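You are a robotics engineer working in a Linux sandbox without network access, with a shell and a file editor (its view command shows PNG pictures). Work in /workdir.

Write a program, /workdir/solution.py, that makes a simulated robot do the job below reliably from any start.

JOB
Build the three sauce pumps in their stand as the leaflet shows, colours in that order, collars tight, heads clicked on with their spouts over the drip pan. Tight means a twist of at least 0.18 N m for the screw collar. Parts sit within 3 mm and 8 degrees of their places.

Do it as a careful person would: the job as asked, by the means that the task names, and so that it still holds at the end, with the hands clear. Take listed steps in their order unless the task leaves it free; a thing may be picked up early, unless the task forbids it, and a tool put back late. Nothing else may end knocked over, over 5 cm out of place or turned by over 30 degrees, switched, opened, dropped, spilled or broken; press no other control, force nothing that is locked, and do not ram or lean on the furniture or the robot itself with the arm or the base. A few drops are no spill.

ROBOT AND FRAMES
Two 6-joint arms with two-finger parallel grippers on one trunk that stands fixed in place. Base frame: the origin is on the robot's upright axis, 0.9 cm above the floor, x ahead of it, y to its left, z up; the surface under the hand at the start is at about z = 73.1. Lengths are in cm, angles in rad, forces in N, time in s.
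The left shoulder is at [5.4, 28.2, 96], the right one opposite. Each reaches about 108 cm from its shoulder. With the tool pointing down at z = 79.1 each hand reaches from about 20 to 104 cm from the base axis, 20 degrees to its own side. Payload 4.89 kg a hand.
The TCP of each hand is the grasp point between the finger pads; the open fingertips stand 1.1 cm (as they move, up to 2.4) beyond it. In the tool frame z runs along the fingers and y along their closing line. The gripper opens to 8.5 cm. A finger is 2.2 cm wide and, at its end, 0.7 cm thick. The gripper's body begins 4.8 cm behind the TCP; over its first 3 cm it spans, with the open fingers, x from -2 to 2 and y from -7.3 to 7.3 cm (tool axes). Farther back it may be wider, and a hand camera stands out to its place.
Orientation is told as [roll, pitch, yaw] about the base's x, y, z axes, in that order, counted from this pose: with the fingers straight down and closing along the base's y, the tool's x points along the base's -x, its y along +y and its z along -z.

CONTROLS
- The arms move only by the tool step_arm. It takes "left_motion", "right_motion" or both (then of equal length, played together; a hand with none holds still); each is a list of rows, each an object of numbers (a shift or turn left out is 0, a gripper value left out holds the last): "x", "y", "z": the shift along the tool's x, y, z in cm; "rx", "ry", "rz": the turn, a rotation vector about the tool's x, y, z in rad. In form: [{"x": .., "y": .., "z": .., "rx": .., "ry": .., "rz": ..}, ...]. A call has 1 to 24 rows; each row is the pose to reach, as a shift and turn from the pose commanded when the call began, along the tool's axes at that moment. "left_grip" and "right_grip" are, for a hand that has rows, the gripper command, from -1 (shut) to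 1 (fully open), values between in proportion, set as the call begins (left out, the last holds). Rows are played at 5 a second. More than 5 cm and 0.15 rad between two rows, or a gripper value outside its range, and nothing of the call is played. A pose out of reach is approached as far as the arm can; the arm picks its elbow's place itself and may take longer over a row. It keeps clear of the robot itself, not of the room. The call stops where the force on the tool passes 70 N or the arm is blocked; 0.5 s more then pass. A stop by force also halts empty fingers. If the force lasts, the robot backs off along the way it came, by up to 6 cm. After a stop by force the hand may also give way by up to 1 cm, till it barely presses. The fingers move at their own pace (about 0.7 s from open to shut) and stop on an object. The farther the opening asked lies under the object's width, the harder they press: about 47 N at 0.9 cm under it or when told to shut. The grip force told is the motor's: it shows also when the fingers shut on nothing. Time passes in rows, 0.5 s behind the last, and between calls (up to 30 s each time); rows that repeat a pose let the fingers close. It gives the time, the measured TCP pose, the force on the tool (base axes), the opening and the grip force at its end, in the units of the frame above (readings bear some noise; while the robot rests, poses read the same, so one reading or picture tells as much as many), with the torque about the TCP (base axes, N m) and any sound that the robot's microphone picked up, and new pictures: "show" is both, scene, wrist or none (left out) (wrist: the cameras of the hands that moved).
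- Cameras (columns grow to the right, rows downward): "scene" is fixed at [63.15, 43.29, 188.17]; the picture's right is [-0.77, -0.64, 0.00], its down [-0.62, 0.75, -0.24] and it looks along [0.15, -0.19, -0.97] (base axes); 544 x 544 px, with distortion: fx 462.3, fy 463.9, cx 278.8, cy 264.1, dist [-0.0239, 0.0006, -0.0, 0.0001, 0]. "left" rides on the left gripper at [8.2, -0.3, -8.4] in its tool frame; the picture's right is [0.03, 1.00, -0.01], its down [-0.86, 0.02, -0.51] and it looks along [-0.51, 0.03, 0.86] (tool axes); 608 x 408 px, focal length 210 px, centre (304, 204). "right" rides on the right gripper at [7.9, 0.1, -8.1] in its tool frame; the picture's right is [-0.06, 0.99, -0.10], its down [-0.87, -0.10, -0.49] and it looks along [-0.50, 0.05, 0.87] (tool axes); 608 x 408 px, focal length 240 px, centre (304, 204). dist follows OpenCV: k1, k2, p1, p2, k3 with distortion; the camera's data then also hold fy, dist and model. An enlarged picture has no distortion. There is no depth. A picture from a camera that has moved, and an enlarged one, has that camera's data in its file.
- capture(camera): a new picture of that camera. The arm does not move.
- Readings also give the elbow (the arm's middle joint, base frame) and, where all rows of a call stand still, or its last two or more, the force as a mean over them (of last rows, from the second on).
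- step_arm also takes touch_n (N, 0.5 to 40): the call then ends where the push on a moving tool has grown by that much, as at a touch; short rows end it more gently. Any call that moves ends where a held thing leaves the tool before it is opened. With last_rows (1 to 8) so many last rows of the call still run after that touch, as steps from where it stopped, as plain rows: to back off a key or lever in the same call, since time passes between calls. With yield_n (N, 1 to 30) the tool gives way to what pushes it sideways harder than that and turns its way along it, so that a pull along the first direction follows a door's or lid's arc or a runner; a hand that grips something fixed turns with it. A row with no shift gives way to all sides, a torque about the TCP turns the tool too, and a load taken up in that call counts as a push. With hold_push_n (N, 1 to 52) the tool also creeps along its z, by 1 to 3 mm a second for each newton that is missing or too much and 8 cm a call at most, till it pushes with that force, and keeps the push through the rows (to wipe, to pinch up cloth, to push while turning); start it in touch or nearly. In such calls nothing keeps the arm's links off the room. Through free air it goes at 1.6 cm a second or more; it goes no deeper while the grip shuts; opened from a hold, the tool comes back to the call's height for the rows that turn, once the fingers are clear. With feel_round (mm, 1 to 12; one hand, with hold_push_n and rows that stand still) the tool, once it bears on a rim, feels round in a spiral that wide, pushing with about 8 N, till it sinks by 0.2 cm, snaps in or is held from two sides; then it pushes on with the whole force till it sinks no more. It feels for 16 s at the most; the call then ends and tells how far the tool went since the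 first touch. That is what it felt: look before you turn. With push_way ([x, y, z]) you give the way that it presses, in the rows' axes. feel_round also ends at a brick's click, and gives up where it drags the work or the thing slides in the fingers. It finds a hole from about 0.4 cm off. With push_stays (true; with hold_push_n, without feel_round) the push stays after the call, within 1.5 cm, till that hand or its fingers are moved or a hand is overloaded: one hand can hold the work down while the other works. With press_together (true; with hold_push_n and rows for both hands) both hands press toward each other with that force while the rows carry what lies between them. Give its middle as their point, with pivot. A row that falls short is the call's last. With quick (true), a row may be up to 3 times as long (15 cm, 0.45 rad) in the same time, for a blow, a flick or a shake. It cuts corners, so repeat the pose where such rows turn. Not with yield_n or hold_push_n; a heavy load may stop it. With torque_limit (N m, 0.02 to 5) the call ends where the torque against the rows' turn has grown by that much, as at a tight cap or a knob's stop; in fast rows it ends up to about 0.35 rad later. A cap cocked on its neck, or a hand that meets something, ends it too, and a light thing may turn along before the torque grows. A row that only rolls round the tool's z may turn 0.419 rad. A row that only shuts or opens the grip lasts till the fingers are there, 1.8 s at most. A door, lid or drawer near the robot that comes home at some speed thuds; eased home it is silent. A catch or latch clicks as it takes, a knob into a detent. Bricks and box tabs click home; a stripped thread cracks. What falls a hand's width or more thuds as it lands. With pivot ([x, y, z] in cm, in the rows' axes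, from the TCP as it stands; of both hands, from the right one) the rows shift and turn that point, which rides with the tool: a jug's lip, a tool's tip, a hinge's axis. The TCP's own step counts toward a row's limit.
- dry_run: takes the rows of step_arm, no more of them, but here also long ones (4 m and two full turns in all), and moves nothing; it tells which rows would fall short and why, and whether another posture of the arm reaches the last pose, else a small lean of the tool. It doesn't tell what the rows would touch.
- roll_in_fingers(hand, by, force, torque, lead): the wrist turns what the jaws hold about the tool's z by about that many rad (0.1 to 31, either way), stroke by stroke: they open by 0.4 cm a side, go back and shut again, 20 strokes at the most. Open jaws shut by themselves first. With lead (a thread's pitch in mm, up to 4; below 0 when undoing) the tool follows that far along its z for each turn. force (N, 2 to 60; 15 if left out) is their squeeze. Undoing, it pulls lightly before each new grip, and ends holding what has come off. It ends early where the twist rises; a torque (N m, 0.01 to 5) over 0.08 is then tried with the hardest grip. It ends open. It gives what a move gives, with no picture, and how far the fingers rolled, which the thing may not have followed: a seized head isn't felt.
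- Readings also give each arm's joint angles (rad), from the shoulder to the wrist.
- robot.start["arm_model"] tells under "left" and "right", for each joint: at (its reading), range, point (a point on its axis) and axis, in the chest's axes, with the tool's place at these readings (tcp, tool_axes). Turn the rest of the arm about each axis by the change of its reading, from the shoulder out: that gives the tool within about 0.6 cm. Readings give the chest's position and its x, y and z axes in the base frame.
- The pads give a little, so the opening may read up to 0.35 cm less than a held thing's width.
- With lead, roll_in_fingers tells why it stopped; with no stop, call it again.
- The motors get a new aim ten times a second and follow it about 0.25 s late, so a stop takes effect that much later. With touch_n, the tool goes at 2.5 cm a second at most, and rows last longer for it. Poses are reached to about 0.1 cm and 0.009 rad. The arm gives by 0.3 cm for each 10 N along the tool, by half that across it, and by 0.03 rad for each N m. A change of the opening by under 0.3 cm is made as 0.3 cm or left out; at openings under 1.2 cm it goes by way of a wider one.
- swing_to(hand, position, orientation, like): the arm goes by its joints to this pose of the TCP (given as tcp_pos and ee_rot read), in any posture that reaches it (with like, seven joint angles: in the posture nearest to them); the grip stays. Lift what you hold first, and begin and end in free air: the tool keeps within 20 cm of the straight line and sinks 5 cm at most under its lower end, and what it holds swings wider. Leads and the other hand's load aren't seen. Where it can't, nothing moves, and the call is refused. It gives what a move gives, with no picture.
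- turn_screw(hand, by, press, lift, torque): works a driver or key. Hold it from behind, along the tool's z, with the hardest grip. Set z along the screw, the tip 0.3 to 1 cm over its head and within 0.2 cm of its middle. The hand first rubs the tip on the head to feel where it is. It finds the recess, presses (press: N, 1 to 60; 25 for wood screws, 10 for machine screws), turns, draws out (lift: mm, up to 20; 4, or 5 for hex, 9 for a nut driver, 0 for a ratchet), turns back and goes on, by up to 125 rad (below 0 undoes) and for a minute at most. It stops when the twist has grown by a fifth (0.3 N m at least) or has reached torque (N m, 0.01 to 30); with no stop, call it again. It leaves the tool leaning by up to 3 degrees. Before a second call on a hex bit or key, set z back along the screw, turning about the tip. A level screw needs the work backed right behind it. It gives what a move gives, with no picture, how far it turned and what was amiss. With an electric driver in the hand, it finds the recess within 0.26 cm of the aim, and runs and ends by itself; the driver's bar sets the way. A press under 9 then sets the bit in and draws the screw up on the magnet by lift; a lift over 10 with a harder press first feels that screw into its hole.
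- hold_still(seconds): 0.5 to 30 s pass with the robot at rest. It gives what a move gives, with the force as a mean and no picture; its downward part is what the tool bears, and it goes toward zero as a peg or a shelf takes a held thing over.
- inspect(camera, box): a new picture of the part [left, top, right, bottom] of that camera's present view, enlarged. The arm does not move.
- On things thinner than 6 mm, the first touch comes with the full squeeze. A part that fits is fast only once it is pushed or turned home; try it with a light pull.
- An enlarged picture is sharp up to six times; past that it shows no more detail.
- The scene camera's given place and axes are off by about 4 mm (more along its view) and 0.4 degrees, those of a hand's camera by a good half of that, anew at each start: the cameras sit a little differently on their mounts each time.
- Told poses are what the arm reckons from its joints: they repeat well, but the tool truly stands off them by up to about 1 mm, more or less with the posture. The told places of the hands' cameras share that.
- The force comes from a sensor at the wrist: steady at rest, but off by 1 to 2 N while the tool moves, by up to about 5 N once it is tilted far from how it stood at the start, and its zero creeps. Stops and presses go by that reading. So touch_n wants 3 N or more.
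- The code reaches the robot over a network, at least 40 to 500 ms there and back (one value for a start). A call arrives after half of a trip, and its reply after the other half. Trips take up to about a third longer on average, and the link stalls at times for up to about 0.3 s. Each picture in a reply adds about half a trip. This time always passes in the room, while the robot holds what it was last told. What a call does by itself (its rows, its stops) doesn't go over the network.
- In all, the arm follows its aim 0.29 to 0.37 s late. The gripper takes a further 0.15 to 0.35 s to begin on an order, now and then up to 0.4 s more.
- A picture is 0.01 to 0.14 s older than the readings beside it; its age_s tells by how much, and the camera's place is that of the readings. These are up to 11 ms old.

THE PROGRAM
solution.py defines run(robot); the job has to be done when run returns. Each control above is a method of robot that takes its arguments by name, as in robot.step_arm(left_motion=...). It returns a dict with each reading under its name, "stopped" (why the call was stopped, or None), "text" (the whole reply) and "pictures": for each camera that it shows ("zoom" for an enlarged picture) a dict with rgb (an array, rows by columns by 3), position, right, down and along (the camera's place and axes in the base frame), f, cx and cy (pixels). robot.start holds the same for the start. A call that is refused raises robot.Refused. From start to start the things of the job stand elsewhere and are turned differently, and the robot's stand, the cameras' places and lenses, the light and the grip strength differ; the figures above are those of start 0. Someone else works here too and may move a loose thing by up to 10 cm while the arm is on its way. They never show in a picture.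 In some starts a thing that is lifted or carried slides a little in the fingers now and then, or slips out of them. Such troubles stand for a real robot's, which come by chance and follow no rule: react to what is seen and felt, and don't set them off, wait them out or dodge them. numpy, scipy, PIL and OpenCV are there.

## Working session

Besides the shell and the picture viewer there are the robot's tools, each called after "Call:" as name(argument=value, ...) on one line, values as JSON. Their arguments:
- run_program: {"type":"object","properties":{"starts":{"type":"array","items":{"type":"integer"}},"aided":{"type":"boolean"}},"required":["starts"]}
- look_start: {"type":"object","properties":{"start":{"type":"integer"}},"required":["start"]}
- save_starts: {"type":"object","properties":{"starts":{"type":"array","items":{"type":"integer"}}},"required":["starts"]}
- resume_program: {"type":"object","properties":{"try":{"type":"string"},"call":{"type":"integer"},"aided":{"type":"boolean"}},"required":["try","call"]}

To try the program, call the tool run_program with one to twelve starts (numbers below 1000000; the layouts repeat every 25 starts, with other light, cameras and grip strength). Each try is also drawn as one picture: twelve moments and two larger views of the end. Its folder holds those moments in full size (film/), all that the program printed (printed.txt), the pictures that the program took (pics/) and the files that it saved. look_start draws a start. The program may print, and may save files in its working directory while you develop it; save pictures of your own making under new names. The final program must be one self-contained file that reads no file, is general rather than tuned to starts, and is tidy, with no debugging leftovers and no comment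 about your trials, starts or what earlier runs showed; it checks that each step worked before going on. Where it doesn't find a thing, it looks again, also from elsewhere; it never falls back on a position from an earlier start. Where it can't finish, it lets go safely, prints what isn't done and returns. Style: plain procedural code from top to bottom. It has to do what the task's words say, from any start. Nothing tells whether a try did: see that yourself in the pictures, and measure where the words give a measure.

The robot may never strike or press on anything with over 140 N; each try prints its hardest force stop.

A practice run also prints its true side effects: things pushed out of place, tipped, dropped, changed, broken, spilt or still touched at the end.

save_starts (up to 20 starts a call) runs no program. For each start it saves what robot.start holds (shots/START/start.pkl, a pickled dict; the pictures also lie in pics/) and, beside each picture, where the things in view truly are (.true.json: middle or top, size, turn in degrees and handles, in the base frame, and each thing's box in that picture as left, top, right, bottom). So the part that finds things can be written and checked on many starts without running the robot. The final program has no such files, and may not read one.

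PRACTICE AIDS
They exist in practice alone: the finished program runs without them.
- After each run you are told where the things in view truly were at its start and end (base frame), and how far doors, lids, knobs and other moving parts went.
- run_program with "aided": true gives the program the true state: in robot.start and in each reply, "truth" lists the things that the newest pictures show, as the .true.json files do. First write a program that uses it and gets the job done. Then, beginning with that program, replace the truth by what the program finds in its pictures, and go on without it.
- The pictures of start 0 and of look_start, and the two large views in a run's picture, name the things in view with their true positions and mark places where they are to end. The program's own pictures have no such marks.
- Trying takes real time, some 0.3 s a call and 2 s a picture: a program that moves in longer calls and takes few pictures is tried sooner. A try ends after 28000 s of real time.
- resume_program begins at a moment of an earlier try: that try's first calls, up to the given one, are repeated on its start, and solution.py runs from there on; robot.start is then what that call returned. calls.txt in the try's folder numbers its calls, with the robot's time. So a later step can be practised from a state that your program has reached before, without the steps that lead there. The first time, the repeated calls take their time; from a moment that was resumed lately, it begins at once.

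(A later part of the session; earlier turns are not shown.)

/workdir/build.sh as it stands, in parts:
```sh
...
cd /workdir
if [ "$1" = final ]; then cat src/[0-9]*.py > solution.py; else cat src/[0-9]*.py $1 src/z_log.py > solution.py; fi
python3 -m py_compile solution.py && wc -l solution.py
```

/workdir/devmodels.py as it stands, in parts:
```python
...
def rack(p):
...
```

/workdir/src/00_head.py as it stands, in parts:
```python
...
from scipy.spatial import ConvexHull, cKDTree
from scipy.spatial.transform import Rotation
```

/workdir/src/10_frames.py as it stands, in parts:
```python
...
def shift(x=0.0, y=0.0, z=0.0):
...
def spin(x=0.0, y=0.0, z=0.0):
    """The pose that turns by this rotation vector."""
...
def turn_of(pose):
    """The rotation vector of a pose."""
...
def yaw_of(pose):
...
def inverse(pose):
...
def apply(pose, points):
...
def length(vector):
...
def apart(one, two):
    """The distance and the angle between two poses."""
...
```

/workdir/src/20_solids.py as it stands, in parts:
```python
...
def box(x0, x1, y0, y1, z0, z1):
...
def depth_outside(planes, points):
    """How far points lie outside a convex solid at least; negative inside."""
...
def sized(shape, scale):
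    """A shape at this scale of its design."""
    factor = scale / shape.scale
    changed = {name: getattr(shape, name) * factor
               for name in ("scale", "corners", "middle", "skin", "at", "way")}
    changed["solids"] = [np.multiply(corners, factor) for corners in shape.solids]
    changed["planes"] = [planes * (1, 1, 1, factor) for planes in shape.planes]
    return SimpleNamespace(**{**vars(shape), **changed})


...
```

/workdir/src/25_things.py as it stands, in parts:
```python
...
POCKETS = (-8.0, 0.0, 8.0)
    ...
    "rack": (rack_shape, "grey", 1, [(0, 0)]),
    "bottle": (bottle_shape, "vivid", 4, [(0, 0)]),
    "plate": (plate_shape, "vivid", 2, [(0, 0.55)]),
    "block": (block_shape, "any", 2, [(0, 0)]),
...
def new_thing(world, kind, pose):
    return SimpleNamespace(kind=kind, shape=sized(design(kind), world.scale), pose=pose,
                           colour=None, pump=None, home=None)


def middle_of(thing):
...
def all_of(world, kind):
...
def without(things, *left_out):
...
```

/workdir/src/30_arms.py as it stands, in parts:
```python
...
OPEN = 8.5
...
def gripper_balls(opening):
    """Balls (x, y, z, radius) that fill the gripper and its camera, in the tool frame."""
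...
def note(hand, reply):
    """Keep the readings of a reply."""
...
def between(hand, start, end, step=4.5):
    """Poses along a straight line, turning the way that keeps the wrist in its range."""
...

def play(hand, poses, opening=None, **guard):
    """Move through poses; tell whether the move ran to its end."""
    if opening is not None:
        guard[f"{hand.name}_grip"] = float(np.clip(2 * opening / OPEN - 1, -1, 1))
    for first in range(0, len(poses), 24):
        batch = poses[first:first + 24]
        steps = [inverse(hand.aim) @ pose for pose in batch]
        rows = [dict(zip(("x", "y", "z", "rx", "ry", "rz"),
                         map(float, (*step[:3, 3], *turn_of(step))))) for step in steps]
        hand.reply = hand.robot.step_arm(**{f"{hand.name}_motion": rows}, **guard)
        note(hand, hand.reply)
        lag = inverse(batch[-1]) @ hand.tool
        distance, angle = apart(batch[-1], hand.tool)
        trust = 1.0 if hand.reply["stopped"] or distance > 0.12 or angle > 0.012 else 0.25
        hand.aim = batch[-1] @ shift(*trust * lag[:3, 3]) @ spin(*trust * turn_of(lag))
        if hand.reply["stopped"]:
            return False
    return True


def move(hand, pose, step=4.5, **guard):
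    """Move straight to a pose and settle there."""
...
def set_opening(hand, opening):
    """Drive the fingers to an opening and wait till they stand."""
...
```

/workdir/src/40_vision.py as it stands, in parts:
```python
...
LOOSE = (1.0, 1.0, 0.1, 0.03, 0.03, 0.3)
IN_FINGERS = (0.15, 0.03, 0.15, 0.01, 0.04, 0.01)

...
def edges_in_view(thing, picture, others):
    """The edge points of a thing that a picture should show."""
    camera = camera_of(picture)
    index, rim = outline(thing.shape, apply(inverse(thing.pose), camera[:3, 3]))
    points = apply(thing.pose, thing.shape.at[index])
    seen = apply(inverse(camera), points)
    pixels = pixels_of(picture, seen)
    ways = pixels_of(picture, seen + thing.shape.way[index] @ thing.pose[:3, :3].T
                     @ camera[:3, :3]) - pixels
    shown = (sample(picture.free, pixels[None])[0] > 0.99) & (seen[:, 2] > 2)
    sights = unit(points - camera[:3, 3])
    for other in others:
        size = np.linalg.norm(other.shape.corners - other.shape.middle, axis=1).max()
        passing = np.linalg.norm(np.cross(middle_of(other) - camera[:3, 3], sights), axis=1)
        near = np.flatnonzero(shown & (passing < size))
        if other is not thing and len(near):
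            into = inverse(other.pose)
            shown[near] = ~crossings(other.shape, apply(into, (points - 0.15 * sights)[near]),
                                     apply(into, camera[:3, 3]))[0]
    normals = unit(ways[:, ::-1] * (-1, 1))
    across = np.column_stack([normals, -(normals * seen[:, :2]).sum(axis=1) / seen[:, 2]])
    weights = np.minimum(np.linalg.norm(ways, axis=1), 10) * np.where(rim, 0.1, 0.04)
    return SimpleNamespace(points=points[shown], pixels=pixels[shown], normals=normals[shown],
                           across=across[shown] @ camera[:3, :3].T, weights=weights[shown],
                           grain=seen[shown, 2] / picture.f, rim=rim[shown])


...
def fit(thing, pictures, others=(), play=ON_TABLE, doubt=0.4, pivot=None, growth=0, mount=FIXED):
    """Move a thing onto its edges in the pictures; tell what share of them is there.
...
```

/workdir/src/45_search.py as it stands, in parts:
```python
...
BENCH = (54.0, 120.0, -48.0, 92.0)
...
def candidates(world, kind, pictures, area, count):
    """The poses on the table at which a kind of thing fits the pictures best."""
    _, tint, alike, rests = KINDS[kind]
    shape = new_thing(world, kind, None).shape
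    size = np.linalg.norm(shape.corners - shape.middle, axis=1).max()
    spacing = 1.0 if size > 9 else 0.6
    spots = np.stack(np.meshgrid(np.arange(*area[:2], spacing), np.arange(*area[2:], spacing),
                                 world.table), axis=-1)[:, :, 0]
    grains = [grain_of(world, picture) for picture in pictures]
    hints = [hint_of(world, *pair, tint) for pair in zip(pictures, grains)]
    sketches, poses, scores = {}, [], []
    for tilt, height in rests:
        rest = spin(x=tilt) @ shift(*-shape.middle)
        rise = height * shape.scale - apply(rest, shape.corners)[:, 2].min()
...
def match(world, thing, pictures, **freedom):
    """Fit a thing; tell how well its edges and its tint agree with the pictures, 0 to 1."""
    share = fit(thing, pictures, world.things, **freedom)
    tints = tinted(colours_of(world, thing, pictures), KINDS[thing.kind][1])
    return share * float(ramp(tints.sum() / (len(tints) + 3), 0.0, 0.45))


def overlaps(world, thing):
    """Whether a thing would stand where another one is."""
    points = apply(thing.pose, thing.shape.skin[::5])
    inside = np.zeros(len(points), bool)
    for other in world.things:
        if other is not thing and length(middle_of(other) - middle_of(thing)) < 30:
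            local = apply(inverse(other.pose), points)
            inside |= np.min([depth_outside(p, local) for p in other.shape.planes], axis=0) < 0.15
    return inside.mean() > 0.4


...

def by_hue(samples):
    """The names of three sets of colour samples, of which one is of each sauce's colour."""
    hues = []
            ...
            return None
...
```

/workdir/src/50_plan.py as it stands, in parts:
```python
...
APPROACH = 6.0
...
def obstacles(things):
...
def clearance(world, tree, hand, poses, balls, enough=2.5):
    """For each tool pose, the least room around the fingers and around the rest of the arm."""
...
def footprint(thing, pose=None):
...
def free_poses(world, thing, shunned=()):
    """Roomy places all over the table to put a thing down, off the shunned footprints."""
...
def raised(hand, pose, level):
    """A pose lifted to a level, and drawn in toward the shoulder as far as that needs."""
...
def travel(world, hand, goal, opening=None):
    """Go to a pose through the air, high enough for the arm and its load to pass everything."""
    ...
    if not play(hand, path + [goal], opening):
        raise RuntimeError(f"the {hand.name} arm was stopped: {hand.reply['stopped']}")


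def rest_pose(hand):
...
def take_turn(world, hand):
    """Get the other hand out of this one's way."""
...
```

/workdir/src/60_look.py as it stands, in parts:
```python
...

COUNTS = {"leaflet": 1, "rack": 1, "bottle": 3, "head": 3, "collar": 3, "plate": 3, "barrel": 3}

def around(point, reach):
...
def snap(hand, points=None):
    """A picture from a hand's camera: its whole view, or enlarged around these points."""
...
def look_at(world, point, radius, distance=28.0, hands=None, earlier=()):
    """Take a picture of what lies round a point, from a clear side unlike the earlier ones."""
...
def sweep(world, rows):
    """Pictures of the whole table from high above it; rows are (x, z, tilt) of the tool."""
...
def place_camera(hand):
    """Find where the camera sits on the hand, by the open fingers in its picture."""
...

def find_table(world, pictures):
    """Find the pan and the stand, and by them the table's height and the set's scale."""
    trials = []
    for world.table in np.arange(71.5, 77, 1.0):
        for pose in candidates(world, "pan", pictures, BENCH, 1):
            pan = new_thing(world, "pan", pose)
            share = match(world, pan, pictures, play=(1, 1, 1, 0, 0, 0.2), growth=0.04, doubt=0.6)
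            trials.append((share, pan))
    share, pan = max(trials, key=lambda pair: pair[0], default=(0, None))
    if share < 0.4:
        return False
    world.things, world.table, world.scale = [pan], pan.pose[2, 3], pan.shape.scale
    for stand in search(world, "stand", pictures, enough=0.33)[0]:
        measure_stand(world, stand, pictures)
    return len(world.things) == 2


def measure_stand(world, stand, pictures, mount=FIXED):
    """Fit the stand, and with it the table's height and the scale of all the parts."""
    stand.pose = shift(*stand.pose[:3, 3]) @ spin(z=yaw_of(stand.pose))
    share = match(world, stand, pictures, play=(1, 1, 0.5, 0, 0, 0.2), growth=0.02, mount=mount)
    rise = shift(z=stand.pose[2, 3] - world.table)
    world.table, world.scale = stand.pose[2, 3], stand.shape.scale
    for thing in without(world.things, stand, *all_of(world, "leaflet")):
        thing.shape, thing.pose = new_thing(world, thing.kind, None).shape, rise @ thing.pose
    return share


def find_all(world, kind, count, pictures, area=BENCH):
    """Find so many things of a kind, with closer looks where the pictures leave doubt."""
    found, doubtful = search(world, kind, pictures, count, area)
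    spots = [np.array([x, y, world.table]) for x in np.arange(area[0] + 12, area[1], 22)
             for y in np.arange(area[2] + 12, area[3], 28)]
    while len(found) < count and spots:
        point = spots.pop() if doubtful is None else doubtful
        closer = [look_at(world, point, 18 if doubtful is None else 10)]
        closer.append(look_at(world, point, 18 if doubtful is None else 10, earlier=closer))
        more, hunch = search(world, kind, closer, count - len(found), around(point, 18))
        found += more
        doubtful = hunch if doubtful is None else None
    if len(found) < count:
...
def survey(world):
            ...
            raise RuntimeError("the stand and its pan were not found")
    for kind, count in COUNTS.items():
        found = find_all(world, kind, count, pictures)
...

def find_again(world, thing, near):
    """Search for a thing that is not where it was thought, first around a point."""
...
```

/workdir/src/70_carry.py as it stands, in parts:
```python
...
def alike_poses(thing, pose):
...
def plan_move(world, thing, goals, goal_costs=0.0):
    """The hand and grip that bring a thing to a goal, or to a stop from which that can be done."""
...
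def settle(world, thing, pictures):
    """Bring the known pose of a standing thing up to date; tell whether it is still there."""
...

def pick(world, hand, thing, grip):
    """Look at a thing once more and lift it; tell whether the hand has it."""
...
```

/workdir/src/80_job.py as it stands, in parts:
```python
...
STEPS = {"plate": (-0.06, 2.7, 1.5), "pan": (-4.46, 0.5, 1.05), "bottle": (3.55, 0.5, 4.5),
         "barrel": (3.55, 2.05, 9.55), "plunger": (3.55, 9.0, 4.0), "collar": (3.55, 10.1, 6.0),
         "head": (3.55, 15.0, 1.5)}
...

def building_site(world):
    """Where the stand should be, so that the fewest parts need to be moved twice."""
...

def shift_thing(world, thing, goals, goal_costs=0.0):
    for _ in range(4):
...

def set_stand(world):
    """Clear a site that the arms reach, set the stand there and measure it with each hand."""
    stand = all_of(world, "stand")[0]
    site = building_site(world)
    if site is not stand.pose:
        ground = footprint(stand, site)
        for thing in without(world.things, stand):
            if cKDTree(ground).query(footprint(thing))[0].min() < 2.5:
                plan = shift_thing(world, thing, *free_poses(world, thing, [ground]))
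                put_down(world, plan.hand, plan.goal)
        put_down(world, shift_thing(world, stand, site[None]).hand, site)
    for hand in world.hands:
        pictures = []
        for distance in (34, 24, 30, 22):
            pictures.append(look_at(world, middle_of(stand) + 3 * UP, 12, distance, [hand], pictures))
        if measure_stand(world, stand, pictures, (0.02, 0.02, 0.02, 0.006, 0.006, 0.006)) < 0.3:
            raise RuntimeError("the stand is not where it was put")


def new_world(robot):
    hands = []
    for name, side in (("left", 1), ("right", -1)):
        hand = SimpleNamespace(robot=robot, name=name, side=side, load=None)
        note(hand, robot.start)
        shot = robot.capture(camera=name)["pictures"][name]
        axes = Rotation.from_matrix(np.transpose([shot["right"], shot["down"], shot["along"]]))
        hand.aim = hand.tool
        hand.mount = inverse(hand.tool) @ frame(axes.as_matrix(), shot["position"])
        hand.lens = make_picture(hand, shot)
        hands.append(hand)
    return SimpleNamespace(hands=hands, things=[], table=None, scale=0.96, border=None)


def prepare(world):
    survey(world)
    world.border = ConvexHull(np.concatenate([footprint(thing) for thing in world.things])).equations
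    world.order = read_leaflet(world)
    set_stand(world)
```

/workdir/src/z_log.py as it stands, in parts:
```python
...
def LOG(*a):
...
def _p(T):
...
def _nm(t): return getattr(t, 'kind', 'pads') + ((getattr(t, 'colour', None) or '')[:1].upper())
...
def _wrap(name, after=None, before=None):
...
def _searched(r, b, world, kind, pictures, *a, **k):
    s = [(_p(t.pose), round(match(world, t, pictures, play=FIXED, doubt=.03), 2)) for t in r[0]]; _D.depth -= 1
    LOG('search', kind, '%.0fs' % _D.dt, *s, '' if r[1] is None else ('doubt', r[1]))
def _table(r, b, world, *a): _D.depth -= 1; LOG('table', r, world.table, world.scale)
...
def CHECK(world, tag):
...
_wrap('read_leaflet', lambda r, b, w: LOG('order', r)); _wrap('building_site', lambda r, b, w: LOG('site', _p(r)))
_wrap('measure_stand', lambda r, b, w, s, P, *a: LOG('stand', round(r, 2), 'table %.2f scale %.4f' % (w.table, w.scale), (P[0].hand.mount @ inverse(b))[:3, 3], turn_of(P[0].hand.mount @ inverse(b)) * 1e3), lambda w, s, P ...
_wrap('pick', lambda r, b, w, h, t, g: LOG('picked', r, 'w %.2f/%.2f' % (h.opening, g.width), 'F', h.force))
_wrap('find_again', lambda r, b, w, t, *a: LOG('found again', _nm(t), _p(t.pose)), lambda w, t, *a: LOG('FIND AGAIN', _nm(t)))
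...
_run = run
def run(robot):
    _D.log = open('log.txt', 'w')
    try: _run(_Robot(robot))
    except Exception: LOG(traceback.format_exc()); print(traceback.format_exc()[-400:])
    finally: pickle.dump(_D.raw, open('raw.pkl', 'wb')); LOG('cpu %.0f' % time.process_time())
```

View /workdir/tmp/a.png

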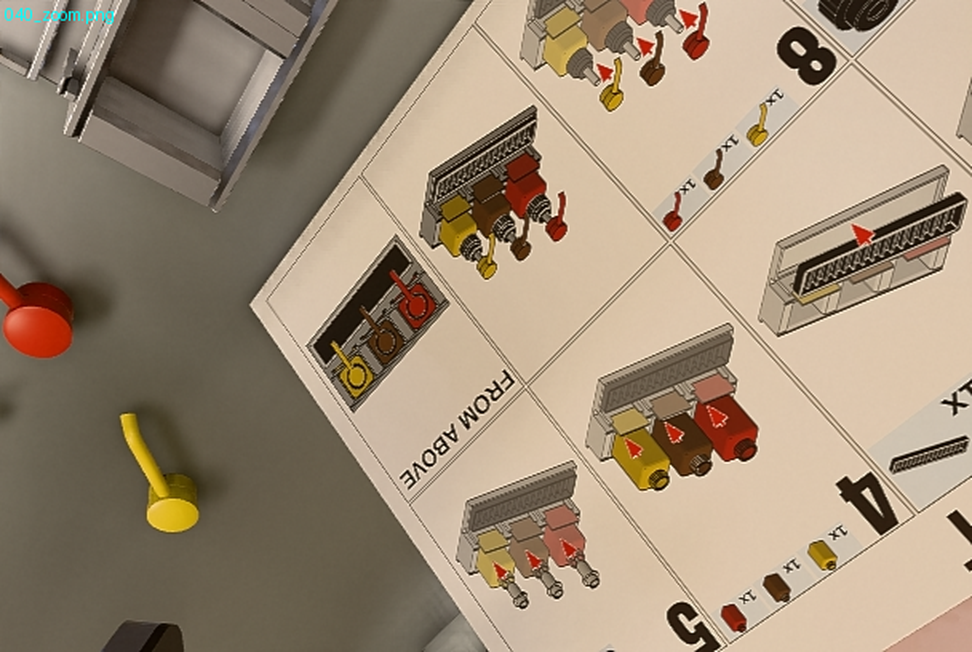

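```bash
cd /workdir && cp -r src old/src_ctx3 && python3 - <<'EOF'
import re
def sub(path, old, new):
    s=open(path).read(); assert s.count(old)==1,(path,old,s.count(old)); open(path,'w').write(s.replace(old,new))
def cut(path, a, b, new):
    s=open(path).read(); i=s.index(a); j=s.index(b,i) if b else len(s); open(path,'w').write(s[:i]+new+s[j:])
open('ed.py','w').write('''def sub(path, old, new):
    path='/workdir/src/'+path; s=open(path).read(); assert s.count(old)==1,(path,old,s.count(old)); open(path,'w').write(s.replace(old,new))
def cut(path, a, b, new):
    path='/workdir/src/'+path; s=open(path).read(); i=s.index(a); j=s.index(b,i+1) if b else len(s); open(path,'w').write(s[:i]+new+s[j:])
''')
from ed import *
sub('00_head.py','from scipy.spatial.transform import Rotation\n','''from scipy.spatial.transform import Rotation


class Mishap(RuntimeError):
    """Something went amiss that another attempt may put right."""
''')
sub('20_solids.py','''    return SimpleNamespace(
        scale=1.0, solids=solids, planes=planes, corners=np.concatenate(solids),
        middle=(np.min(solids[0], axis=0) + np.max(solids[0], axis=0)) / 2,
''','''    corners = np.concatenate(solids)
    middle = (np.min(solids[0], axis=0) + np.max(solids[0], axis=0)) / 2
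    return SimpleNamespace(
        scale=1.0, solids=solids, planes=planes, corners=corners, middle=middle,
        size=np.linalg.norm(corners - middle, axis=1).max(),
''')
sub('20_solids.py','("scale", "corners",','("scale", "size", "corners",')
sub('40_vision.py','''        size = np.linalg.norm(other.shape.corners - other.shape.middle, axis=1).max()
''','')
sub('40_vision.py','(passing < size)','(passing < other.shape.size)')
sub('45_search.py','''    size = np.linalg.norm(shape.corners - shape.middle, axis=1).max()
''','''    size = shape.size
''')
sub('45_search.py','(len(tints) + 3)','(len(tints) + 50)')
cut('45_search.py','def overlaps','def by_hue','''def depths_in(thing, other):
    """How deep each point of a thing's skin lies in another thing; negative outside."""
    points = apply(inverse(other.pose) @ thing.pose, thing.shape.skin[::3])
    return -np.min([depth_outside(planes, points) for planes in other.shape.planes], axis=0)


def overlaps(world, thing):
    """Whether a thing would stand where another one is."""
    return any((depths_in(thing, other) > -0.15).mean() > 0.4 or depths_in(other, thing).max() > 0.6
               for other in without(world.things, thing)
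               if length(middle_of(other) - middle_of(thing)) < thing.shape.size + other.shape.size)


def search(world, kind, pictures, count=1, area=BENCH):
    """Add up to count things of a kind to the world; also give the places that leave doubt."""
    trials = [new_thing(world, kind, pose)
              for pose in candidates(world, kind, pictures, area, 12 + 3 * count)]
    own_size = {"growth": 0.1, "doubt": 1.5} if kind == "leaflet" else {}
    rated = [(match(world, thing, pictures, play=LOOSE, **own_size), thing) for thing in trials]
    found, hunches = [], []
    for share, thing in sorted(rated, key=lambda pair: -pair[0]):
        if len(found) == count or overlaps(world, thing):
            continue
        if share > (0.4 if thing.shape.size > 9 else 0.5):
            found.append(thing)
            world.things.append(thing)
        elif share > 0.25 and all(length(middle_of(thing) - point) > 8 for point in hunches):
            hunches.append(middle_of(thing))
    return found, hunches[:4]


''')
cut('60_look.py','def find_table','    for kind, count in COUNTS','''def find_table(world, pictures):
    """Get a first idea of the table's height, as that at which a bottle fits best."""
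    trials = []
    for world.table in np.arange(71.5, 77, 1.0):
        for pose in candidates(world, "bottle", pictures, BENCH, 2):
            bottle = new_thing(world, "bottle", pose)
            share = match(world, bottle, pictures, play=UPRIGHT, growth=0.03, doubt=0.6)
            trials.append((share, bottle.pose[2, 3], bottle.shape.scale))
    share, world.table, world.scale = max(trials, default=(0, None, world.scale))
    return share > 0.45


def calibrate(world, hand, thing):
    """Trim the camera's axes, the table's height and the set's scale by four views of a thing."""
    pictures = []
    for distance in (34, 27, 31, 27):
        pictures.append(look_at(world, middle_of(thing), min(thing.shape.size + 3, 13), distance,
                                [hand], pictures))
    thing.pose = shift(*thing.pose[:3, 3]) @ spin(z=yaw_of(thing.pose))
    if match(world, thing, pictures, play=UPRIGHT, growth=0.02, mount=CAMERA_PLAY) < 0.35:
        raise Mishap(f"the {thing.kind} is not where it was seen")
    rise = shift(z=thing.pose[2, 3] - world.table)
    world.table, world.scale = thing.pose[2, 3], thing.shape.scale
    for other in without(world.things, thing, *all_of(world, "leaflet")):
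        other.shape, other.pose = sized(other.shape, world.scale), rise @ other.pose


def two_looks(world, point, radius):
    first = look_at(world, point, radius)
    return [first, look_at(world, point, radius, earlier=[first])]


def find_all(world, kind, count, pictures, area=BENCH):
    """Find so many things of a kind; look closer where there is doubt, and at last everywhere."""
    found, hunches = search(world, kind, pictures, count, area)
    hunches += [apply(rack.pose, (0, y, 1)) for rack in all_of(world, "rack") for y in (6, 12)]
    hunches += [np.array([x, y, world.table]) for x in np.arange(BENCH[0] + 12, BENCH[1] - 10, 19)
                for y in np.arange(BENCH[2] + 14, BENCH[3], 28)]
    for point in hunches:
        if len(found) < count:
            closer = two_looks(world, point, 15)
            found += search(world, kind, closer, count - len(found), around(point, 18))[0]
    if len(found) < count:
        raise RuntimeError(f"a {kind} was not found")
    return found


def survey(world):
    """Find everything on the table, and tell the coloured parts apart."""
    for hand in world.hands:
        move(hand, raised(hand, hand.aim, 108), opening=OPEN)
        move(hand, rest_pose(hand))
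        place_camera(hand)
    pictures = sweep(world, [(68, 110, 0.0), (86, 108, 0.25)])
    if not find_table(world, pictures):
        pictures += sweep(world, [(60, 106, 0.0), (76, 106, 0.0)])
        if not find_table(world, pictures):
            raise RuntimeError("the table with the parts was not found")
    leaflet = find_all(world, "leaflet", 1, pictures)
    for hand, kind in zip(world.hands[::-1], ("head", "bottle")):
        calibrate(world, hand, min(find_all(world, kind, 2, pictures),
                                   key=lambda thing: apart(thing.pose, rest_pose(hand))[0]))
    world.things = leaflet
''')
sub('60_look.py','COUNTS = {"leaflet": 1, "rack": 1, "bottle": 3, "head": 3, "collar": 3, "plate": 3, "barrel": 3}','''COUNTS = {"bottle": 3, "pan": 1, "stand": 1, "rack": 1, "head": 3, "collar": 3, "plate": 3,
          "barrel": 3}''')
cut('60_look.py','def find_again',None,'''def find_again(world, thing):
    """Search for a thing that is not where it was thought, first around that place."""
    world.things = without(world.things, thing)
    point = np.array([*middle_of(thing)[:2], world.table + 2])
    thing.pose = find_all(world, thing.kind, 1, two_looks(world, point, 18), around(point, 25))[0].pose
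    world.things[-1] = thing
''')
sub('40_vision.py','IN_FINGERS = (0.15, 0.03, 0.15, 0.01, 0.04, 0.01)','''UPRIGHT = (1.0, 1.0, 0.5, 0, 0, 0.2)
IN_FINGERS = (0.15, 0.03, 0.15, 0.01, 0.04, 0.01)
CAMERA_PLAY = (0.02, 0.02, 0.02, 0.006, 0.006, 0.006)''')
sub('25_things.py','"bottle": (bottle_shape, "vivid", 4, [(0, 0)]),','"bottle": (bottle_shape, "vivid", 4, [(0, 0), (math.pi / 2, 0)]),')
sub('25_things.py','[(0, 0.55)]),','[(0, 0.55), (math.pi / 2, 0)]),')
sub('30_arms.py','''        if hand.reply["stopped"]:
            return False
''','''        check_load(hand)
        if hand.reply["stopped"]:
            return False
''')
sub('30_arms.py','def play(','''def check_load(hand):
    """Let the load's pose follow the hand, and notice when the fingers have lost it."""
    if hand.load:
        hand.load.pose = hand.tool @ hand.hold
        if (hand.opening < max(hand.width - 0.7, hand.width / 2)
                or "left the tool" in (hand.reply["stopped"] or "")):
            kind, hand.load = hand.load.kind, None
            raise Mishap(f"the {kind} slipped out of the fingers")


def play(''')
sub('50_plan.py','''raise RuntimeError(f"the {hand.name} arm was stopped: ''','''raise Mishap(f"the {hand.name} arm was stopped: ''')
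cut('70_carry.py','def pick(',None,'''def grasp(world, hand, thing, grip):
    """Look at a thing once more and put the open fingers around it."""
    take_turn(world, hand)
    above = thing.pose @ grip.pose @ shift(z=-APPROACH)
    room = clearance(world, obstacles(world.things), hand, above[None], gripper_balls(OPEN))
    travel(world, hand, above, OPEN if np.min(room) > 0.5 else grip.opening)
    if not settle(world, thing, [snap(hand, apply(thing.pose, thing.shape.corners * 1.2))]):
        raise Mishap(f"the {thing.kind} is not where it was seen")
    tool = thing.pose @ grip.pose
    set_opening(hand, grip.opening)
    if not play(hand, between(hand, hand.aim, tool @ shift(z=-4)) + [tool] * 2, touch_n=6):
        raise Mishap(f"the fingers met something on their way to the {thing.kind}")


def pick(world, hand, thing, grip):
    """Grip a thing and lift it."""
    grasp(world, hand, thing, grip)
    set_opening(hand, grip.width - 1.5)
    if abs(hand.opening - grip.width + 0.05) > 0.35 or hand.opening < 0.03:
        raise Mishap(f"the fingers did not get the {thing.kind}")
    hand.load, hand.width, hand.hold = thing, hand.opening, inverse(hand.tool) @ thing.pose
    move(hand, shift(z=4) @ hand.aim, 1.0)


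def release(hand):
    """Open the fingers a little and draw them back."""
    hand.load = None
    set_opening(hand, hand.opening + 1.0)
    move(hand, hand.aim @ shift(z=-APPROACH), 1.5)


def hover(world, hand, goal, height, beneath=()):
    """Hold the load over a goal and see how it sits in the fingers; give the picture."""
    load = hand.load
    travel(world, hand, raised(hand, shift(z=height) @ goal @ inverse(hand.hold), 0))
    picture = snap(hand, np.concatenate([apply(load.pose, load.shape.corners), *beneath]))
    fit(load, [picture], play=IN_FINGERS, doubt=0.25, pivot=hand.tool)
    hand.hold = inverse(hand.tool) @ load.pose
    return picture


def put_down(world, hand, goal):
    """Set the load down on the table."""
    hover(world, hand, goal, 4)
    tool = goal @ inverse(hand.hold)
    move(hand, shift(z=0.6) @ tool, 0.5, touch_n=6)
    move(hand, shift(z=-0.15) @ tool, 0.15, touch_n=6)
    release(hand)


def carry(world, thing, goals, goal_costs=0.0, finish=put_down):
    """Bring a thing to one of the goals; after a mishap, find it and begin again."""
    for _ in range(8):
        plan = plan_move(world, thing, goals, goal_costs)
        if not plan:
            raise RuntimeError(f"the {thing.kind} can't be reached")
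        try:
            pick(world, plan.hand, thing, plan.grip)
            if plan.final:
                return finish(world, plan.hand, plan.goal)
            put_down(world, plan.hand, plan.goal)
        except Mishap as mishap:
            print(f"{mishap}; trying again")
            if plan.hand.load:
                raise
            release(plan.hand)
            find_again(world, thing)
    raise RuntimeError(f"the {thing.kind} could not be brought to its place")
''')
cut('80_job.py','def shift_thing','def new_world','''def set_stand(world):
    """Clear a site that the arms reach, set the stand there and measure it."""
    stand = all_of(world, "stand")[0]
    site = building_site(world)
    if site is not stand.pose:
        ground = footprint(stand, site)
        for thing in without(world.things, stand):
            if cKDTree(ground).query(footprint(thing))[0].min() < 2.5:
                carry(world, thing, *free_poses(world, thing, [ground]))
        carry(world, stand, site[None])
    calibrate(world, world.hands[0], stand)


def part_of(world, kind, pump):
    """The part of this kind that is built into a pump."""
    return next(thing for thing in all_of(world, kind) if kind == "stand" or thing.pump == pump)


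def put_in(world, hand, goal):
    part = hand.load
    depth = STEPS[part.kind][2] * world.scale
    holder = part_of(world, STEPS[part.kind][3], part.pump)
    mouth = goal @ shift(z=depth)
    picture = hover(world, hand, goal, depth + 3, [apply(mouth, box(-4, 4, -4, 4, -3, 0))])
    before = holder.pose
    fit(holder, [picture], world.things, play=(0.2, 0.2, 0.03, 0, 0, 0.003), doubt=0.2)
    goal = holder.pose @ inverse(before) @ goal
    tool = goal @ inverse(hand.hold)
    move(hand, shift(z=depth + 0.4) @ tool, 0.5, touch_n=5)
    snap(hand, apply(mouth, box(-4, 4, -4, 4, -2, 2)))
    ok = (move(hand, shift(z=depth - 0.5) @ tool, 0.1, touch_n=4)
          and move(hand, shift(z=0.4) @ tool, 0.3, touch_n=4)
          and move(hand, shift(z=-2.0) @ tool, 0.1, touch_n=4))
    LOG('IN', _nm(part), ok, 'above seat %.2f' % (hand.tool[2, 3] - tool[2, 3]), hand.force)
    snap(hand, apply(mouth, box(-4, 4, -4, 4, -2, 2)))
    way = [float(v) for v in -hand.aim[2, :3]]
    if hand.tool[2, 3] - tool[2, 3] > depth - 0.4:
        play(hand, [hand.aim] * 10, hold_push_n=8, feel_round=3, push_way=way)
        LOG('FELT above seat %.2f' % (hand.tool[2, 3] - tool[2, 3]), hand.force)
    for force in {"head": (10, 25, 50), "plunger": (6, 20), "barrel": (6, 20)}.get(part.kind, (10,)):
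        play(hand, [hand.aim] * 10, hold_push_n=force, push_way=way)
        LOG('PUSHED', force, 'above seat %.2f' % (hand.tool[2, 3] - tool[2, 3]), hand.force)
    if part.kind == "collar":
        hand.load = None
        for _ in range(2):
            note(hand, hand.robot.roll_in_fingers(hand=hand.name, by=20, force=25, torque=0.3, lead=3))
        hand.aim = hand.tool
    release(hand)
    picture = snap(hand, apply(part.pose, part.shape.corners))
    fit(part, [picture], world.things, play=(0.02, 0.02, 1, 0, 0, 0.05), doubt=0.6)
    LOG('SEAT', _nm(part), _p(np.diag([1 / world.scale] * 3 + [1]) @ inverse(part_of(world, "stand", 0).pose) @ part.pose @ np.diag([world.scale] * 3 + [1])))


def build_in(world, kind, pump):
    part = next(thing for thing in all_of(world, kind)
                if thing.pump is None and thing.colour in (None, world.order[pump]))
    part.pump = pump
    carry(world, part, alike_poses(part, place_of(world, kind, pump)), finish=put_in)


''')
cut('80_job.py','STEPS =','def building_site','''STEPS = {"plate": (-0.06, 2.7, 1.5, "stand"), "pan": (-4.46, 0.5, 1.05, "stand"),
         "bottle": (3.55, 0.5, 4.5, "stand"), "barrel": (3.55, 2.05, 9.55, "bottle"),
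         "plunger": (3.55, 9.0, 4.15, "barrel"), "collar": (3.55, 10.1, 6.4, "plunger"),
         "head": (3.55, 15.0, 1.5, "plunger")}


def place_of(world, kind, pump):
    y, z = STEPS[kind][:2]
    return all_of(world, "stand")[0].pose @ shift(*np.multiply((POCKETS[pump], y, z), world.scale))


''')
sub('z_log.py',"'' if r[1] is None else ('doubt', r[1]))","('doubt', r[1]) if r[1] else '')")
cut('z_log.py',"_wrap('measure_stand'","_wrap('pick'","""_wrap('calibrate', lambda r, b, w, h, t: LOG('CAL', h.name, t.kind, 'table %.2f scale %.4f' % (w.table, w.scale), (h.mount @ inverse(b))[:3, 3], turn_of(h.mount @ inverse(b)) * 1e3), lambda w, h, t: h.mount)
def print(*a, _print=print, **k):
    _print(*a, **k) if k else LOG('PRINT', *a)
""")
sub('z_log.py',"LOG(traceback.format_exc()); print(traceback.format_exc()[-400:])","LOG('CRASH', ' < '.join('%s:%d' % (f.name, f.lineno) for f in traceback.extract_tb(__import__('sys').exc_info()[2])[::-1] if f.name != 'g'), traceback.format_exc().split('\\n')[-2])")
open('src/x8.py','w').write('''
def run(robot):
    world=new_world(robot); prepare(world)
    for kind in STEPS:
        h=world.hands[1]; move(h,h.aim); CHECK(world,kind)
        for pump in (1,) if kind=="pan" else range(3):
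            build_in(world, kind, pump)
    for hand in world.hands: take_turn(world, hand)
''')
EOF
./build.sh src/x8.py
```

```text
1477 solution.py
```

Call:
run_program(starts=[0,3,6])

```text
start 0: the program ran to its end; ended at 216 s after 70 calls; force stops 0; side effects: none; picture: runs/011_start0/film.png
truly, at the start (base frame, cm): pump stand middle [90.2, 24.9, 75.5], turned 123.0 degrees; pump bottle middle [73.8, 72.5, 78.5], turned 102.0 degrees; pump barrel middle [106.5, 48.8, 74.1], turned 92.0 degrees; pump plunger middle [94.0, 61.5, 77.2], turned 73.0 degrees; name plate middle [95.6, -13.0, 75.7], turned -76.0 degrees; pump bottle middle [72.3, 53.9, 78.5], turned 16.0 degrees; pump barrel middle [79.6, 59.5, 74.1], turned 140.0 degrees; pump plunger middle [91.9, 56.6, 77.2], turned 16.0 degrees; name plate middle [92.5, -14.5, 75.7], turned -75.0 degrees; pump bottle middle [71.8, 40.8, 78.5], turned -34.0 degrees; pump barrel middle [82.5, 45.8, 74.1], turned -178.0 degrees; pump plunger middle [89.8, 51.7, 77.2], turned 37.0 degrees; name plate middle [89.3, -15.4, 75.7], turned -75.0 degrees; drip pan middle [71.1, 23.9, 74.1], turned -93.0 degrees; screw collar middle [64.9, -1.9, 74.6], turned -111.0 degrees; pump head middle [91.1, 5.5, 74.4], turned 80.0 degrees
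truly, at the end (base frame, cm): pump stand middle [90.2, 24.9, 75.5], turned 123.0 degrees; pump bottle middle [73.8, 72.5, 78.5], turned 102.0 degrees; pump barrel middle [106.5, 48.8, 74.1], turned 92.0 degrees; pump plunger middle [94.0, 61.5, 77.2], turned 73.0 degrees; name plate middle [95.6, -13.0, 75.7], turned -76.0 degrees; pump bottle middle [72.3, 53.9, 78.5], turned 16.0 degrees; pump barrel middle [79.6, 59.5, 74.1], turned 140.0 degrees; pump plunger middle [91.9, 56.6, 77.2], turned 16.0 degrees; name plate middle [92.5, -14.5, 75.7], turned -75.0 degrees; pump bottle middle [71.8, 40.8, 78.5], turned -34.0 degrees; pump barrel middle [82.5, 45.8, 74.1], turned -178.0 degrees; pump plunger middle [89.8, 51.7, 77.2], turned 37.0 degrees; name plate middle [89.3, -15.4, 75.7], turned -75.0 degrees; drip pan middle [71.1, 23.9, 74.1], turned -93.0 degrees; screw collar middle [64.9, -1.9, 74.6], turned -111.0 degrees; pump head middle [91.1, 5.5, 74.4], turned 80.0 degrees

start 3: the program ran to its end; ended at 389 s after 129 calls; force stops 0; side effects: none; picture: runs/011_start3/film.png
truly, at the start (base frame, cm): pump stand middle [85.9, 15.2, 77.3], turned 168.0 degrees; pump bottle middle [69.3, 54.3, 80.2], turned 157.0 degrees; pump barrel middle [78.0, 37.2, 75.9], turned 83.0 degrees; pump plunger middle [89.7, 52.5, 79.0], turned -119.0 degrees; name plate middle [86.1, -18.2, 77.5], turned -95.0 degrees; pump bottle middle [79.4, 44.9, 80.2], turned -39.0 degrees; pump barrel middle [92.1, 31.0, 75.9], turned 158.0 degrees; pump plunger middle [90.0, 47.3, 79.0], turned -101.0 degrees; name plate middle [82.8, -17.9, 77.5], turned -95.0 degrees; pump bottle middle [68.2, 46.9, 80.2], turned -14.0 degrees; pump barrel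 middle [102.3, 27.0, 75.9], turned -86.0 degrees; pump plunger middle [90.2, 42.2, 79.0], turned 67.0 degrees; name plate middle [89.4, -18.5, 77.5], turned -95.0 degrees; drip pan middle [69.3, 18.5, 75.9], turned -96.0 degrees; screw collar middle [62.5, 12.2, 76.4], turned -131.0 degrees; pump head middle [85.8, -0.8, 76.2], turned 19.0 degrees
truly, at the end (base frame, cm): pump stand middle [84.1, 20.0, 77.3], turned 90.0 degrees; pump bottle middle [69.3, 54.3, 80.2], turned 157.0 degrees; pump barrel middle [78.0, 37.2, 75.9], turned 83.0 degrees; pump plunger middle [89.7, 52.5, 79.0], turned -119.0 degrees; name plate middle [84.3, 12.5, 80.1], turned -92.0 degrees; pump bottle middle [79.4, 44.9, 80.2], turned -39.0 degrees; pump barrel middle [78.2, -8.0, 75.9], turned 93.0 degrees; pump plunger middle [90.0, 47.3, 79.0], turned -101.0 degrees; name plate middle [84.1, 20.0, 79.4], turned -90.0 degrees; pump bottle middle [68.2, 46.9, 80.2], turned -14.0 degrees; pump barrel middle [102.3, 27.0, 75.9], turned -86.0 degrees; pump plunger middle [90.2, 42.2, 79.0], turned 67.0 degrees; name plate middle [89.4, -18.5, 77.5], turned -96.0 degrees; drip pan middle [69.3, 18.5, 75.9], turned -96.0 degrees; screw collar middle [62.5, 12.2, 76.4], turned -131.0 degrees; pump head middle [85.8, -0.8, 76.2], turned 19.0 degrees

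start 6: the program ran to its end; ended at 174 s after 63 calls; force stops 0; side effects: none; picture: runs/011_start6/film.png
truly, at the start (base frame, cm): pump stand middle [83.6, 22.8, 76.5], turned 53.0 degrees; pump bottle middle [66.3, 49.9, 79.4], turned -110.0 degrees; pump barrel middle [94.9, 51.7, 75.1], turned 97.0 degrees; pump plunger middle [79.8, 58.8, 78.1], turned -89.0 degrees; name plate middle [73.9, -2.3, 76.7], turned -92.0 degrees; pump bottle middle [73.8, 70.3, 79.4], turned -174.0 degrees; pump barrel middle [85.1, 71.1, 75.1], turned 170.0 degrees; pump plunger middle [79.9, 53.5, 78.1], turned -28.0 degrees; name plate middle [77.2, -2.9, 76.7], turned -92.0 degrees; pump bottle middle [67.1, 42.1, 79.4], turned -3.0 degrees; pump barrel middle [89.9, 40.4, 75.1], turned 93.0 degrees; pump plunger middle [80.0, 48.3, 78.1], turned 151.0 degrees; name plate middle [70.6, -2.1, 76.7], turned -92.0 degrees; drip pan middle [66.2, 13.9, 75.1], turned -95.0 degrees; screw collar middle [93.7, 3.3, 75.6], turned -59.0 degrees; pump head middle [102.7, -10.5, 75.4], turned 173.0 degrees
truly, at the end (base frame, cm): pump stand middle [83.6, 22.8, 76.5], turned 53.0 degrees; pump bottle middle [66.3, 49.9, 79.4], turned -110.0 degrees; pump barrel middle [94.9, 51.7, 75.1], turned 97.0 degrees; pump plunger middle [79.8, 58.8, 78.1], turned -89.0 degrees; name plate middle [73.9, -2.3, 76.7], turned -92.0 degrees; pump bottle middle [73.8, 70.3, 79.4], turned -174.0 degrees; pump barrel middle [85.1, 71.1, 75.1], turned 170.0 degrees; pump plunger middle [79.9, 53.5, 78.1], turned -28.0 degrees; name plate middle [77.2, -2.9, 76.7], turned -92.0 degrees; pump barrel middle [89.9, 40.4, 75.1], turned 93.0 degrees; pump plunger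 middle [80.0, 48.3, 78.1], turned 151.0 degrees; name plate middle [70.6, -2.1, 76.7], turned -92.0 degrees; drip pan middle [66.2, 13.9, 75.1], turned -95.0 degrees; screw collar middle [93.7, 3.3, 75.6], turned -59.0 degrees; pump head middle [102.7, -10.5, 75.4], turned 173.0 degrees; screw collar middle [66.8, -10.6, 75.6], turned 105.0 degrees
```

```bash
cd /workdir && for k in 0 6; do echo "--- $k"; grep -v "search\|pads" runs/011_start$k/log.txt | cut -c1-240; done; echo; cut -c1-330 runs/011_start3/log.txt
```

```text
--- 0
30@46 table True 73.06658361317052 0.9437975040497659
39@86   fit head 0.89 d [0.11 0.09 0.14] 0.4deg [84.16 -2.08 73.18] t0 y-84
39@86 CAL right head table 73.18 scale 0.9746 [-0.  0.  0.] [-3.77 -0.58  0.15]
49@115   fit bottle 0.81 d [ 0.04  0.02 -0.03] 0.9deg [71.78 40.81 73.12] t0 y56
49@115 CAL left bottle table 73.12 scale 0.9589 [0.02 0.   0.  ] [ 1.55 -3.82  2.43]
58@167   fit block 0.45 d [-0.04 -0.22 -0.  ] 0.7deg [ 92.41 -14.57  73.12] t0 y104
61@189   fit leaflet 0.80 d [0.29 0.05 0.  ] 0.3deg [108.76  20.96  72.93] t0 y-92
64@198   fit leaflet 0.76 d [-0.01  0.23  0.01] 0.1deg [108.72  21.19  72.96] t0 y-92
68@211   fit leaflet 0.78 d [ 0.01  0.03 -0.01] 0.6deg [108.75  21.29  72.95] t0 y-92
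70@215   fit leaflet 0.74 d [-0.01 -0.06  0.  ] 0.1deg [108.76  21.24  72.94] t0 y-92
70@215 CRASH read_leaflet:1144 < prepare:1392 < run:1396 < run:1475 RuntimeError: the leaflet could not be read
70@215 cpu 71
--- 6
30@35 table True 73.9832330506878 0.9308478550151613
39@73   fit head 0.87 d [-0.1   0.03  0.12] 0.1deg [ 62.21 -22.35  74.16] t0 y15
39@73 CAL right head table 74.16 scale 0.9565 [-0.01 -0.   -0.  ] [ 2.27  5.86 -0.33]
49@98   fit bottle 0.85 d [-0.06 -0.   -0.14] 0.5deg [67.04 42.06 74.01] t0 y-3
49@98 CAL left bottle table 74.01 scale 0.9457 [ 0.   -0.01  0.  ] [-2.8   4.71  0.55]
53@136   fit block 0.49 d [-0.07  0.17  0.  ] 0.4deg [73.81 -2.35 74.02] t0 y88
55@152   fit leaflet 0.77 d [-0.2   0.15  0.  ] 0.2deg [103.21  25.79  74.23] t0 y-85
57@157   fit leaflet 0.81 d [ 0.11  0.2  -0.02] 0.2deg [103.35  25.98  74.2 ] t0 y-85
60@166   fit leaflet 0.79 d [ 0.05 -0.3   0.  ] 0.2deg [103.41  25.7   74.19] t0 y-85
63@174   fit leaflet 0.79 d [-0.18  0.23 -0.03] 0.2deg [103.25  25.93  74.15] t0 y-85
63@174 CRASH read_leaflet:1144 < prepare:1392 < run:1396 < run:1475 RuntimeError: the leaflet could not be read
63@174 cpu 67

5@5   fit pads 0.74 d [ 0.  0. -0.] 0.0deg [ 48.    49.98 109.96] t0 y180
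8@10   fit pads 0.77 d [ 0. -0.  0.] 0.0deg [ 48.02 -49.97 109.98] t0 y180
30@51 table True 75.10833940602879 0.9394234023881307
30@51 search leaflet 0s ('[104.26  13.6   75.16] t0 y-103', 0.57) 
30@51 search head 0s ('[69.35 -2.68 75.15] t1 y127', 0.77) ('[ 75.77 -16.28  75.16] t1 y-116', 0.76) 
39@92   fit head 0.89 d [ 0.22  0.06 -0.18] 0.1deg [ 75.99 -16.22  74.98] t0 y-117
39@92 CAL right head table 74.98 scale 0.9459 [-0. -0. -0.] [-0.12 -3.97 -0.89]
39@92 search bottle 0s ('[68.1  46.85 75.  ] t0 y78', 0.74) ('[79.32 44.73 75.05] t0 y51', 0.7) 
49@122   fit bottle 0.83 d [-0.01  0.08  0.07] 1.3deg [68.09 46.93 75.07] t0 y76
49@122 CAL left bottle table 75.07 scale 0.9371 [0.   0.01 0.  ] [-4.65  0.55 -1.17]
49@122 search bottle 0s ('[79.29 44.88 75.13] t0 y51', 0.76) ('[68.08 46.97 75.07] t0 y77', 0.76) ('[69.19 54.27 75.09] t0 y68', 0.78) 
49@122 search pan 0s ('[69.23 18.48 74.92] t0 y84', 0.75) 
49@122 search stand 1s ('[85.78 15.02 75.  ] t1 y168', 0.52) 
49@122 search rack 0s ('[89.83 47.29 75.07] t1 y-87', 0.61) 
49@122 search head 0s ('[69.44 -2.6  75.04] t0 y127', 0.72) ('[ 75.88 -16.19  75.03] t0 y-117', 0.72) ('[84.81  1.87 75.05] t0 y19', 0.67) 
49@122 search collar 0s ('[ 92.21 -10.04  75.03] t0 y1', 0.75) ('[61.08  3.08 74.99] t0 y-0', 0.7) ('[62.42 12.21 74.99] t0 y1', 0.68) 
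49@122 search plate 0s ('[ 82.89 -17.94  75.61] t1 y85', 0.63) ('[ 89.51 -18.54  75.57] t2 y85', 0.53) ('doubt', [array([ 86.11, -18.21,  77.54]), array([113.11,  -5.08,  77.56])])
54@165 search plate 0s ('[ 86.   -18.19  75.53] t1 y85', 0.62) 
54@165   fit block 0.47 d [-0.15  0.06 -0.01] 0.3deg [ 85.98 -18.16  75.06] t0 y84
54@165 search barrel 0s ('[89.85 26.29 75.38] t83 y155', 0.71) ('[72.76 37.57 75.48] t83 y86', 0.68) ('[107.23  27.18  75.56] t84 y-88', 0.65) 
57@188   fit leaflet 0.73 d [0.28 0.29 0.01] 0.0deg [104.54  13.89  75.17] t0 y-103
57@188 order ['brown', 'yellow', 'red']
57@188 site [84.   20.   75.07] t0 y90
57@188 PLAN barrel 2s [89.85 26.29 75.38] t83 y155 left w2.0 take [92.85 32.84 78.18] t7 y-115 leave [80.18 -8.   78.22] t7 y180 
60@201   fit barrel 0.85 d [ 0.03 -0.02  0.04] 0.8deg [89.84 26.28 75.51] t84 y155
64@213 picked None w 2.01/1.97 F [-0.1  0.5 -0.5]
66@218   fit barrel 0.86 d [ 0.02  0.03 -0.06] 1.3deg [72.97 -7.96 79.56] t84 y90
70@229 PLAN stand 0s [85.78 15.02 75.  ] t1 y168 left w6.4 take [85.13 11.86 79.17] t1 y168 leave [80.67 20.   79.16] t0 y90 
72@232   fit stand 0.70 d [0.04 0.06 0.02] 0.1deg [85.82 15.08 75.01] t2 y168
76@245 picked None w 6.44/6.37 F [  0.1   0.  -23. ]
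78@249   fit stand 0.72 d [-0.01 -0.04 -0.01] 0.3deg [83.9  20.   79.07] t1 y90
80@256    ~ {'touch_n': 6} [80.63, 20.08, 79.48] F [1.1, -0.7, -19.9] M [0.11, 0.42, 0.01] w 6.44 stopped in row 7 (left hand): the force on the tool changed by as much as was asked; the commanded pose now lies on the row's line, as far along as the tool got
91@289   fit stand 0.71 d [ 0.05 -0.03 -0.25] 0.1deg [84.02 20.05 74.96] t0 y90
91@289 CAL left stand table 74.96 scale 0.9439 [0.04 0.   0.01] [ 0.98  0.07 -0.57]
92@291 == checkpoint plate
92@291 PLAN plateB 0s [ 86.   -18.19  75.42] t1 y85 right w5.7 take [ 85.75 -18.17  79.96] t14 y175 leave [83.75 12.5  82.04] t15 y-180 
95@300   fit plateB 0.89 d [ 0.16  0.03 -0.1 ] 1.8deg [ 86.22 -18.17  75.33] t1 y85
99@312 picked None w 5.64/5.66 F [ 0.1  0.2 -0.6]
101@316   fit plateB 0.79 d [-0.05 -0.01 -0.04] 0.5deg [84.1  12.49 81.91] t0 y90
101@316   fit stand 0.54 d [ 0.03  0.   -0.03] 0.1deg [84.05 20.05 74.93] t0 y90
104@322    ~ {'touch_n': 4} [83.82, 12.49, 84.04] F [0.5, 0.4, 0.9] M [-0.06, 0.04, 0.03] w 5.64 stopped in row 5 (right hand): the force on the tool changed by as much as was asked; the commanded pose now lies on the row's line, as far along as the tool got
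104@322 IN plateB False above seat 2.03 [0.5 0.4 0.9]
106@330    ~ {'hold_push_n': 8, 'feel_round': 3, 'push_way': [0.2551472590634735, -0.0029007022672906664, 0.9668978550595484]} [84.14, 12.61, 83.25] F [0.5, 0.3, 0.9] M [0.07, 0.03, 0.0] w 5.64 the right tool went since the first touch: [0.34, 0.12, -0.79] | stopped in row 10 (right hand): it sank and bears again, or is held fro
106@330 FELT above seat 1.24 [0.5 0.3 0.9]
107@333    ~ {'hold_push_n': 10, 'push_way': [0.2551472590634735, -0.0029007022672906664, 0.9668978550595484]} [84.19, 12.62, 83.24] F [-1.9, -1.6, 9.4] M [0.17, 0.14, 0.0] w 5.64 
107@333 PUSHED 10 above seat 1.23 [-1.9 -1.6  9.4]
110@339   fit plateB 0.49 d [ 0.    0.   -0.25] 0.9deg [84.52 12.72 78.46] t1 y91
110@339 SEAT plateB [-7.78 -0.47  3.74] t1 y1
110@339 PLAN plateY 0s [ 82.89 -17.94  75.51] t1 y85 left w5.7 take [ 81.87 -17.84  79.67] t46 y175 leave [83.17 20.05 81.67] t45 y-180 
113@350   fit plateY 0.88 d [0.06 0.06 0.04] 0.4deg [ 82.95 -17.88  75.55] t1 y84
117@362 picked None w 5.64/5.66 F [ 0.   0.1 -0.6]
119@367   fit plateY 0.93 d [-0.04 -0.   -0.01] 0.1deg [84.2  20.05 82.01] t0 y90
119@367   fit stand 0.76 d [0.07 0.02 0.04] 0.1deg [84.12 20.07 74.97] t0 y90
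124@378    ~ {'touch_n': 4} [83.26, 20.04, 81.96] F [0.2, 0.2, 0.8] M [0.04, 0.0, 0.05] w 5.64 stopped in row 6 (left hand): the force on the tool changed by as much as was asked; the commanded pose now lies on the row's line, as far along as the tool got
124@378 IN plateY False above seat 0.25 [0.2 0.2 0.8]
126@382    ~ {'hold_push_n': 10, 'push_way': [0.706825181105366, -0.0035369266085988164, 0.7073794268322565]} [83.23, 20.04, 81.95] F [-0.7, 2.0, 10.8] M [-0.22, -0.02, 0.01] w 5.64 
126@382 PUSHED 10 above seat 0.24 [-0.7  2.  10.8]
129@388   fit plateY 0.87 d [ 0.   -0.05 -0.38] 0.3deg [84.25 20.   77.39] t1 y90
129@388 SEAT plateY [-0.07 -0.14  2.57] t1 y-0
129@388 PLAN plateR 1s [ 89.51 -18.54  75.47] t2 y85 NONE
129@388 CRASH carry:1258 < build_in:1372 < run:1400 < run:1475 RuntimeError: the plate can't be reached
129@388 cpu 75
```

```bash
cd /workdir && python3 ov.py 3 0.9 011_start3 101 103 105 110 119 129 011_start0 61 011_start6 55 57; grep -h "feel_round" runs/011_start3/log.txt | cut -c200-
```

```text
ight tool went since the first touch: [0.34, 0.12, -0.79] | stopped in row 10 (right hand): it sank and bears again, or is held from two sides; the commanded pose is now the measured one
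```

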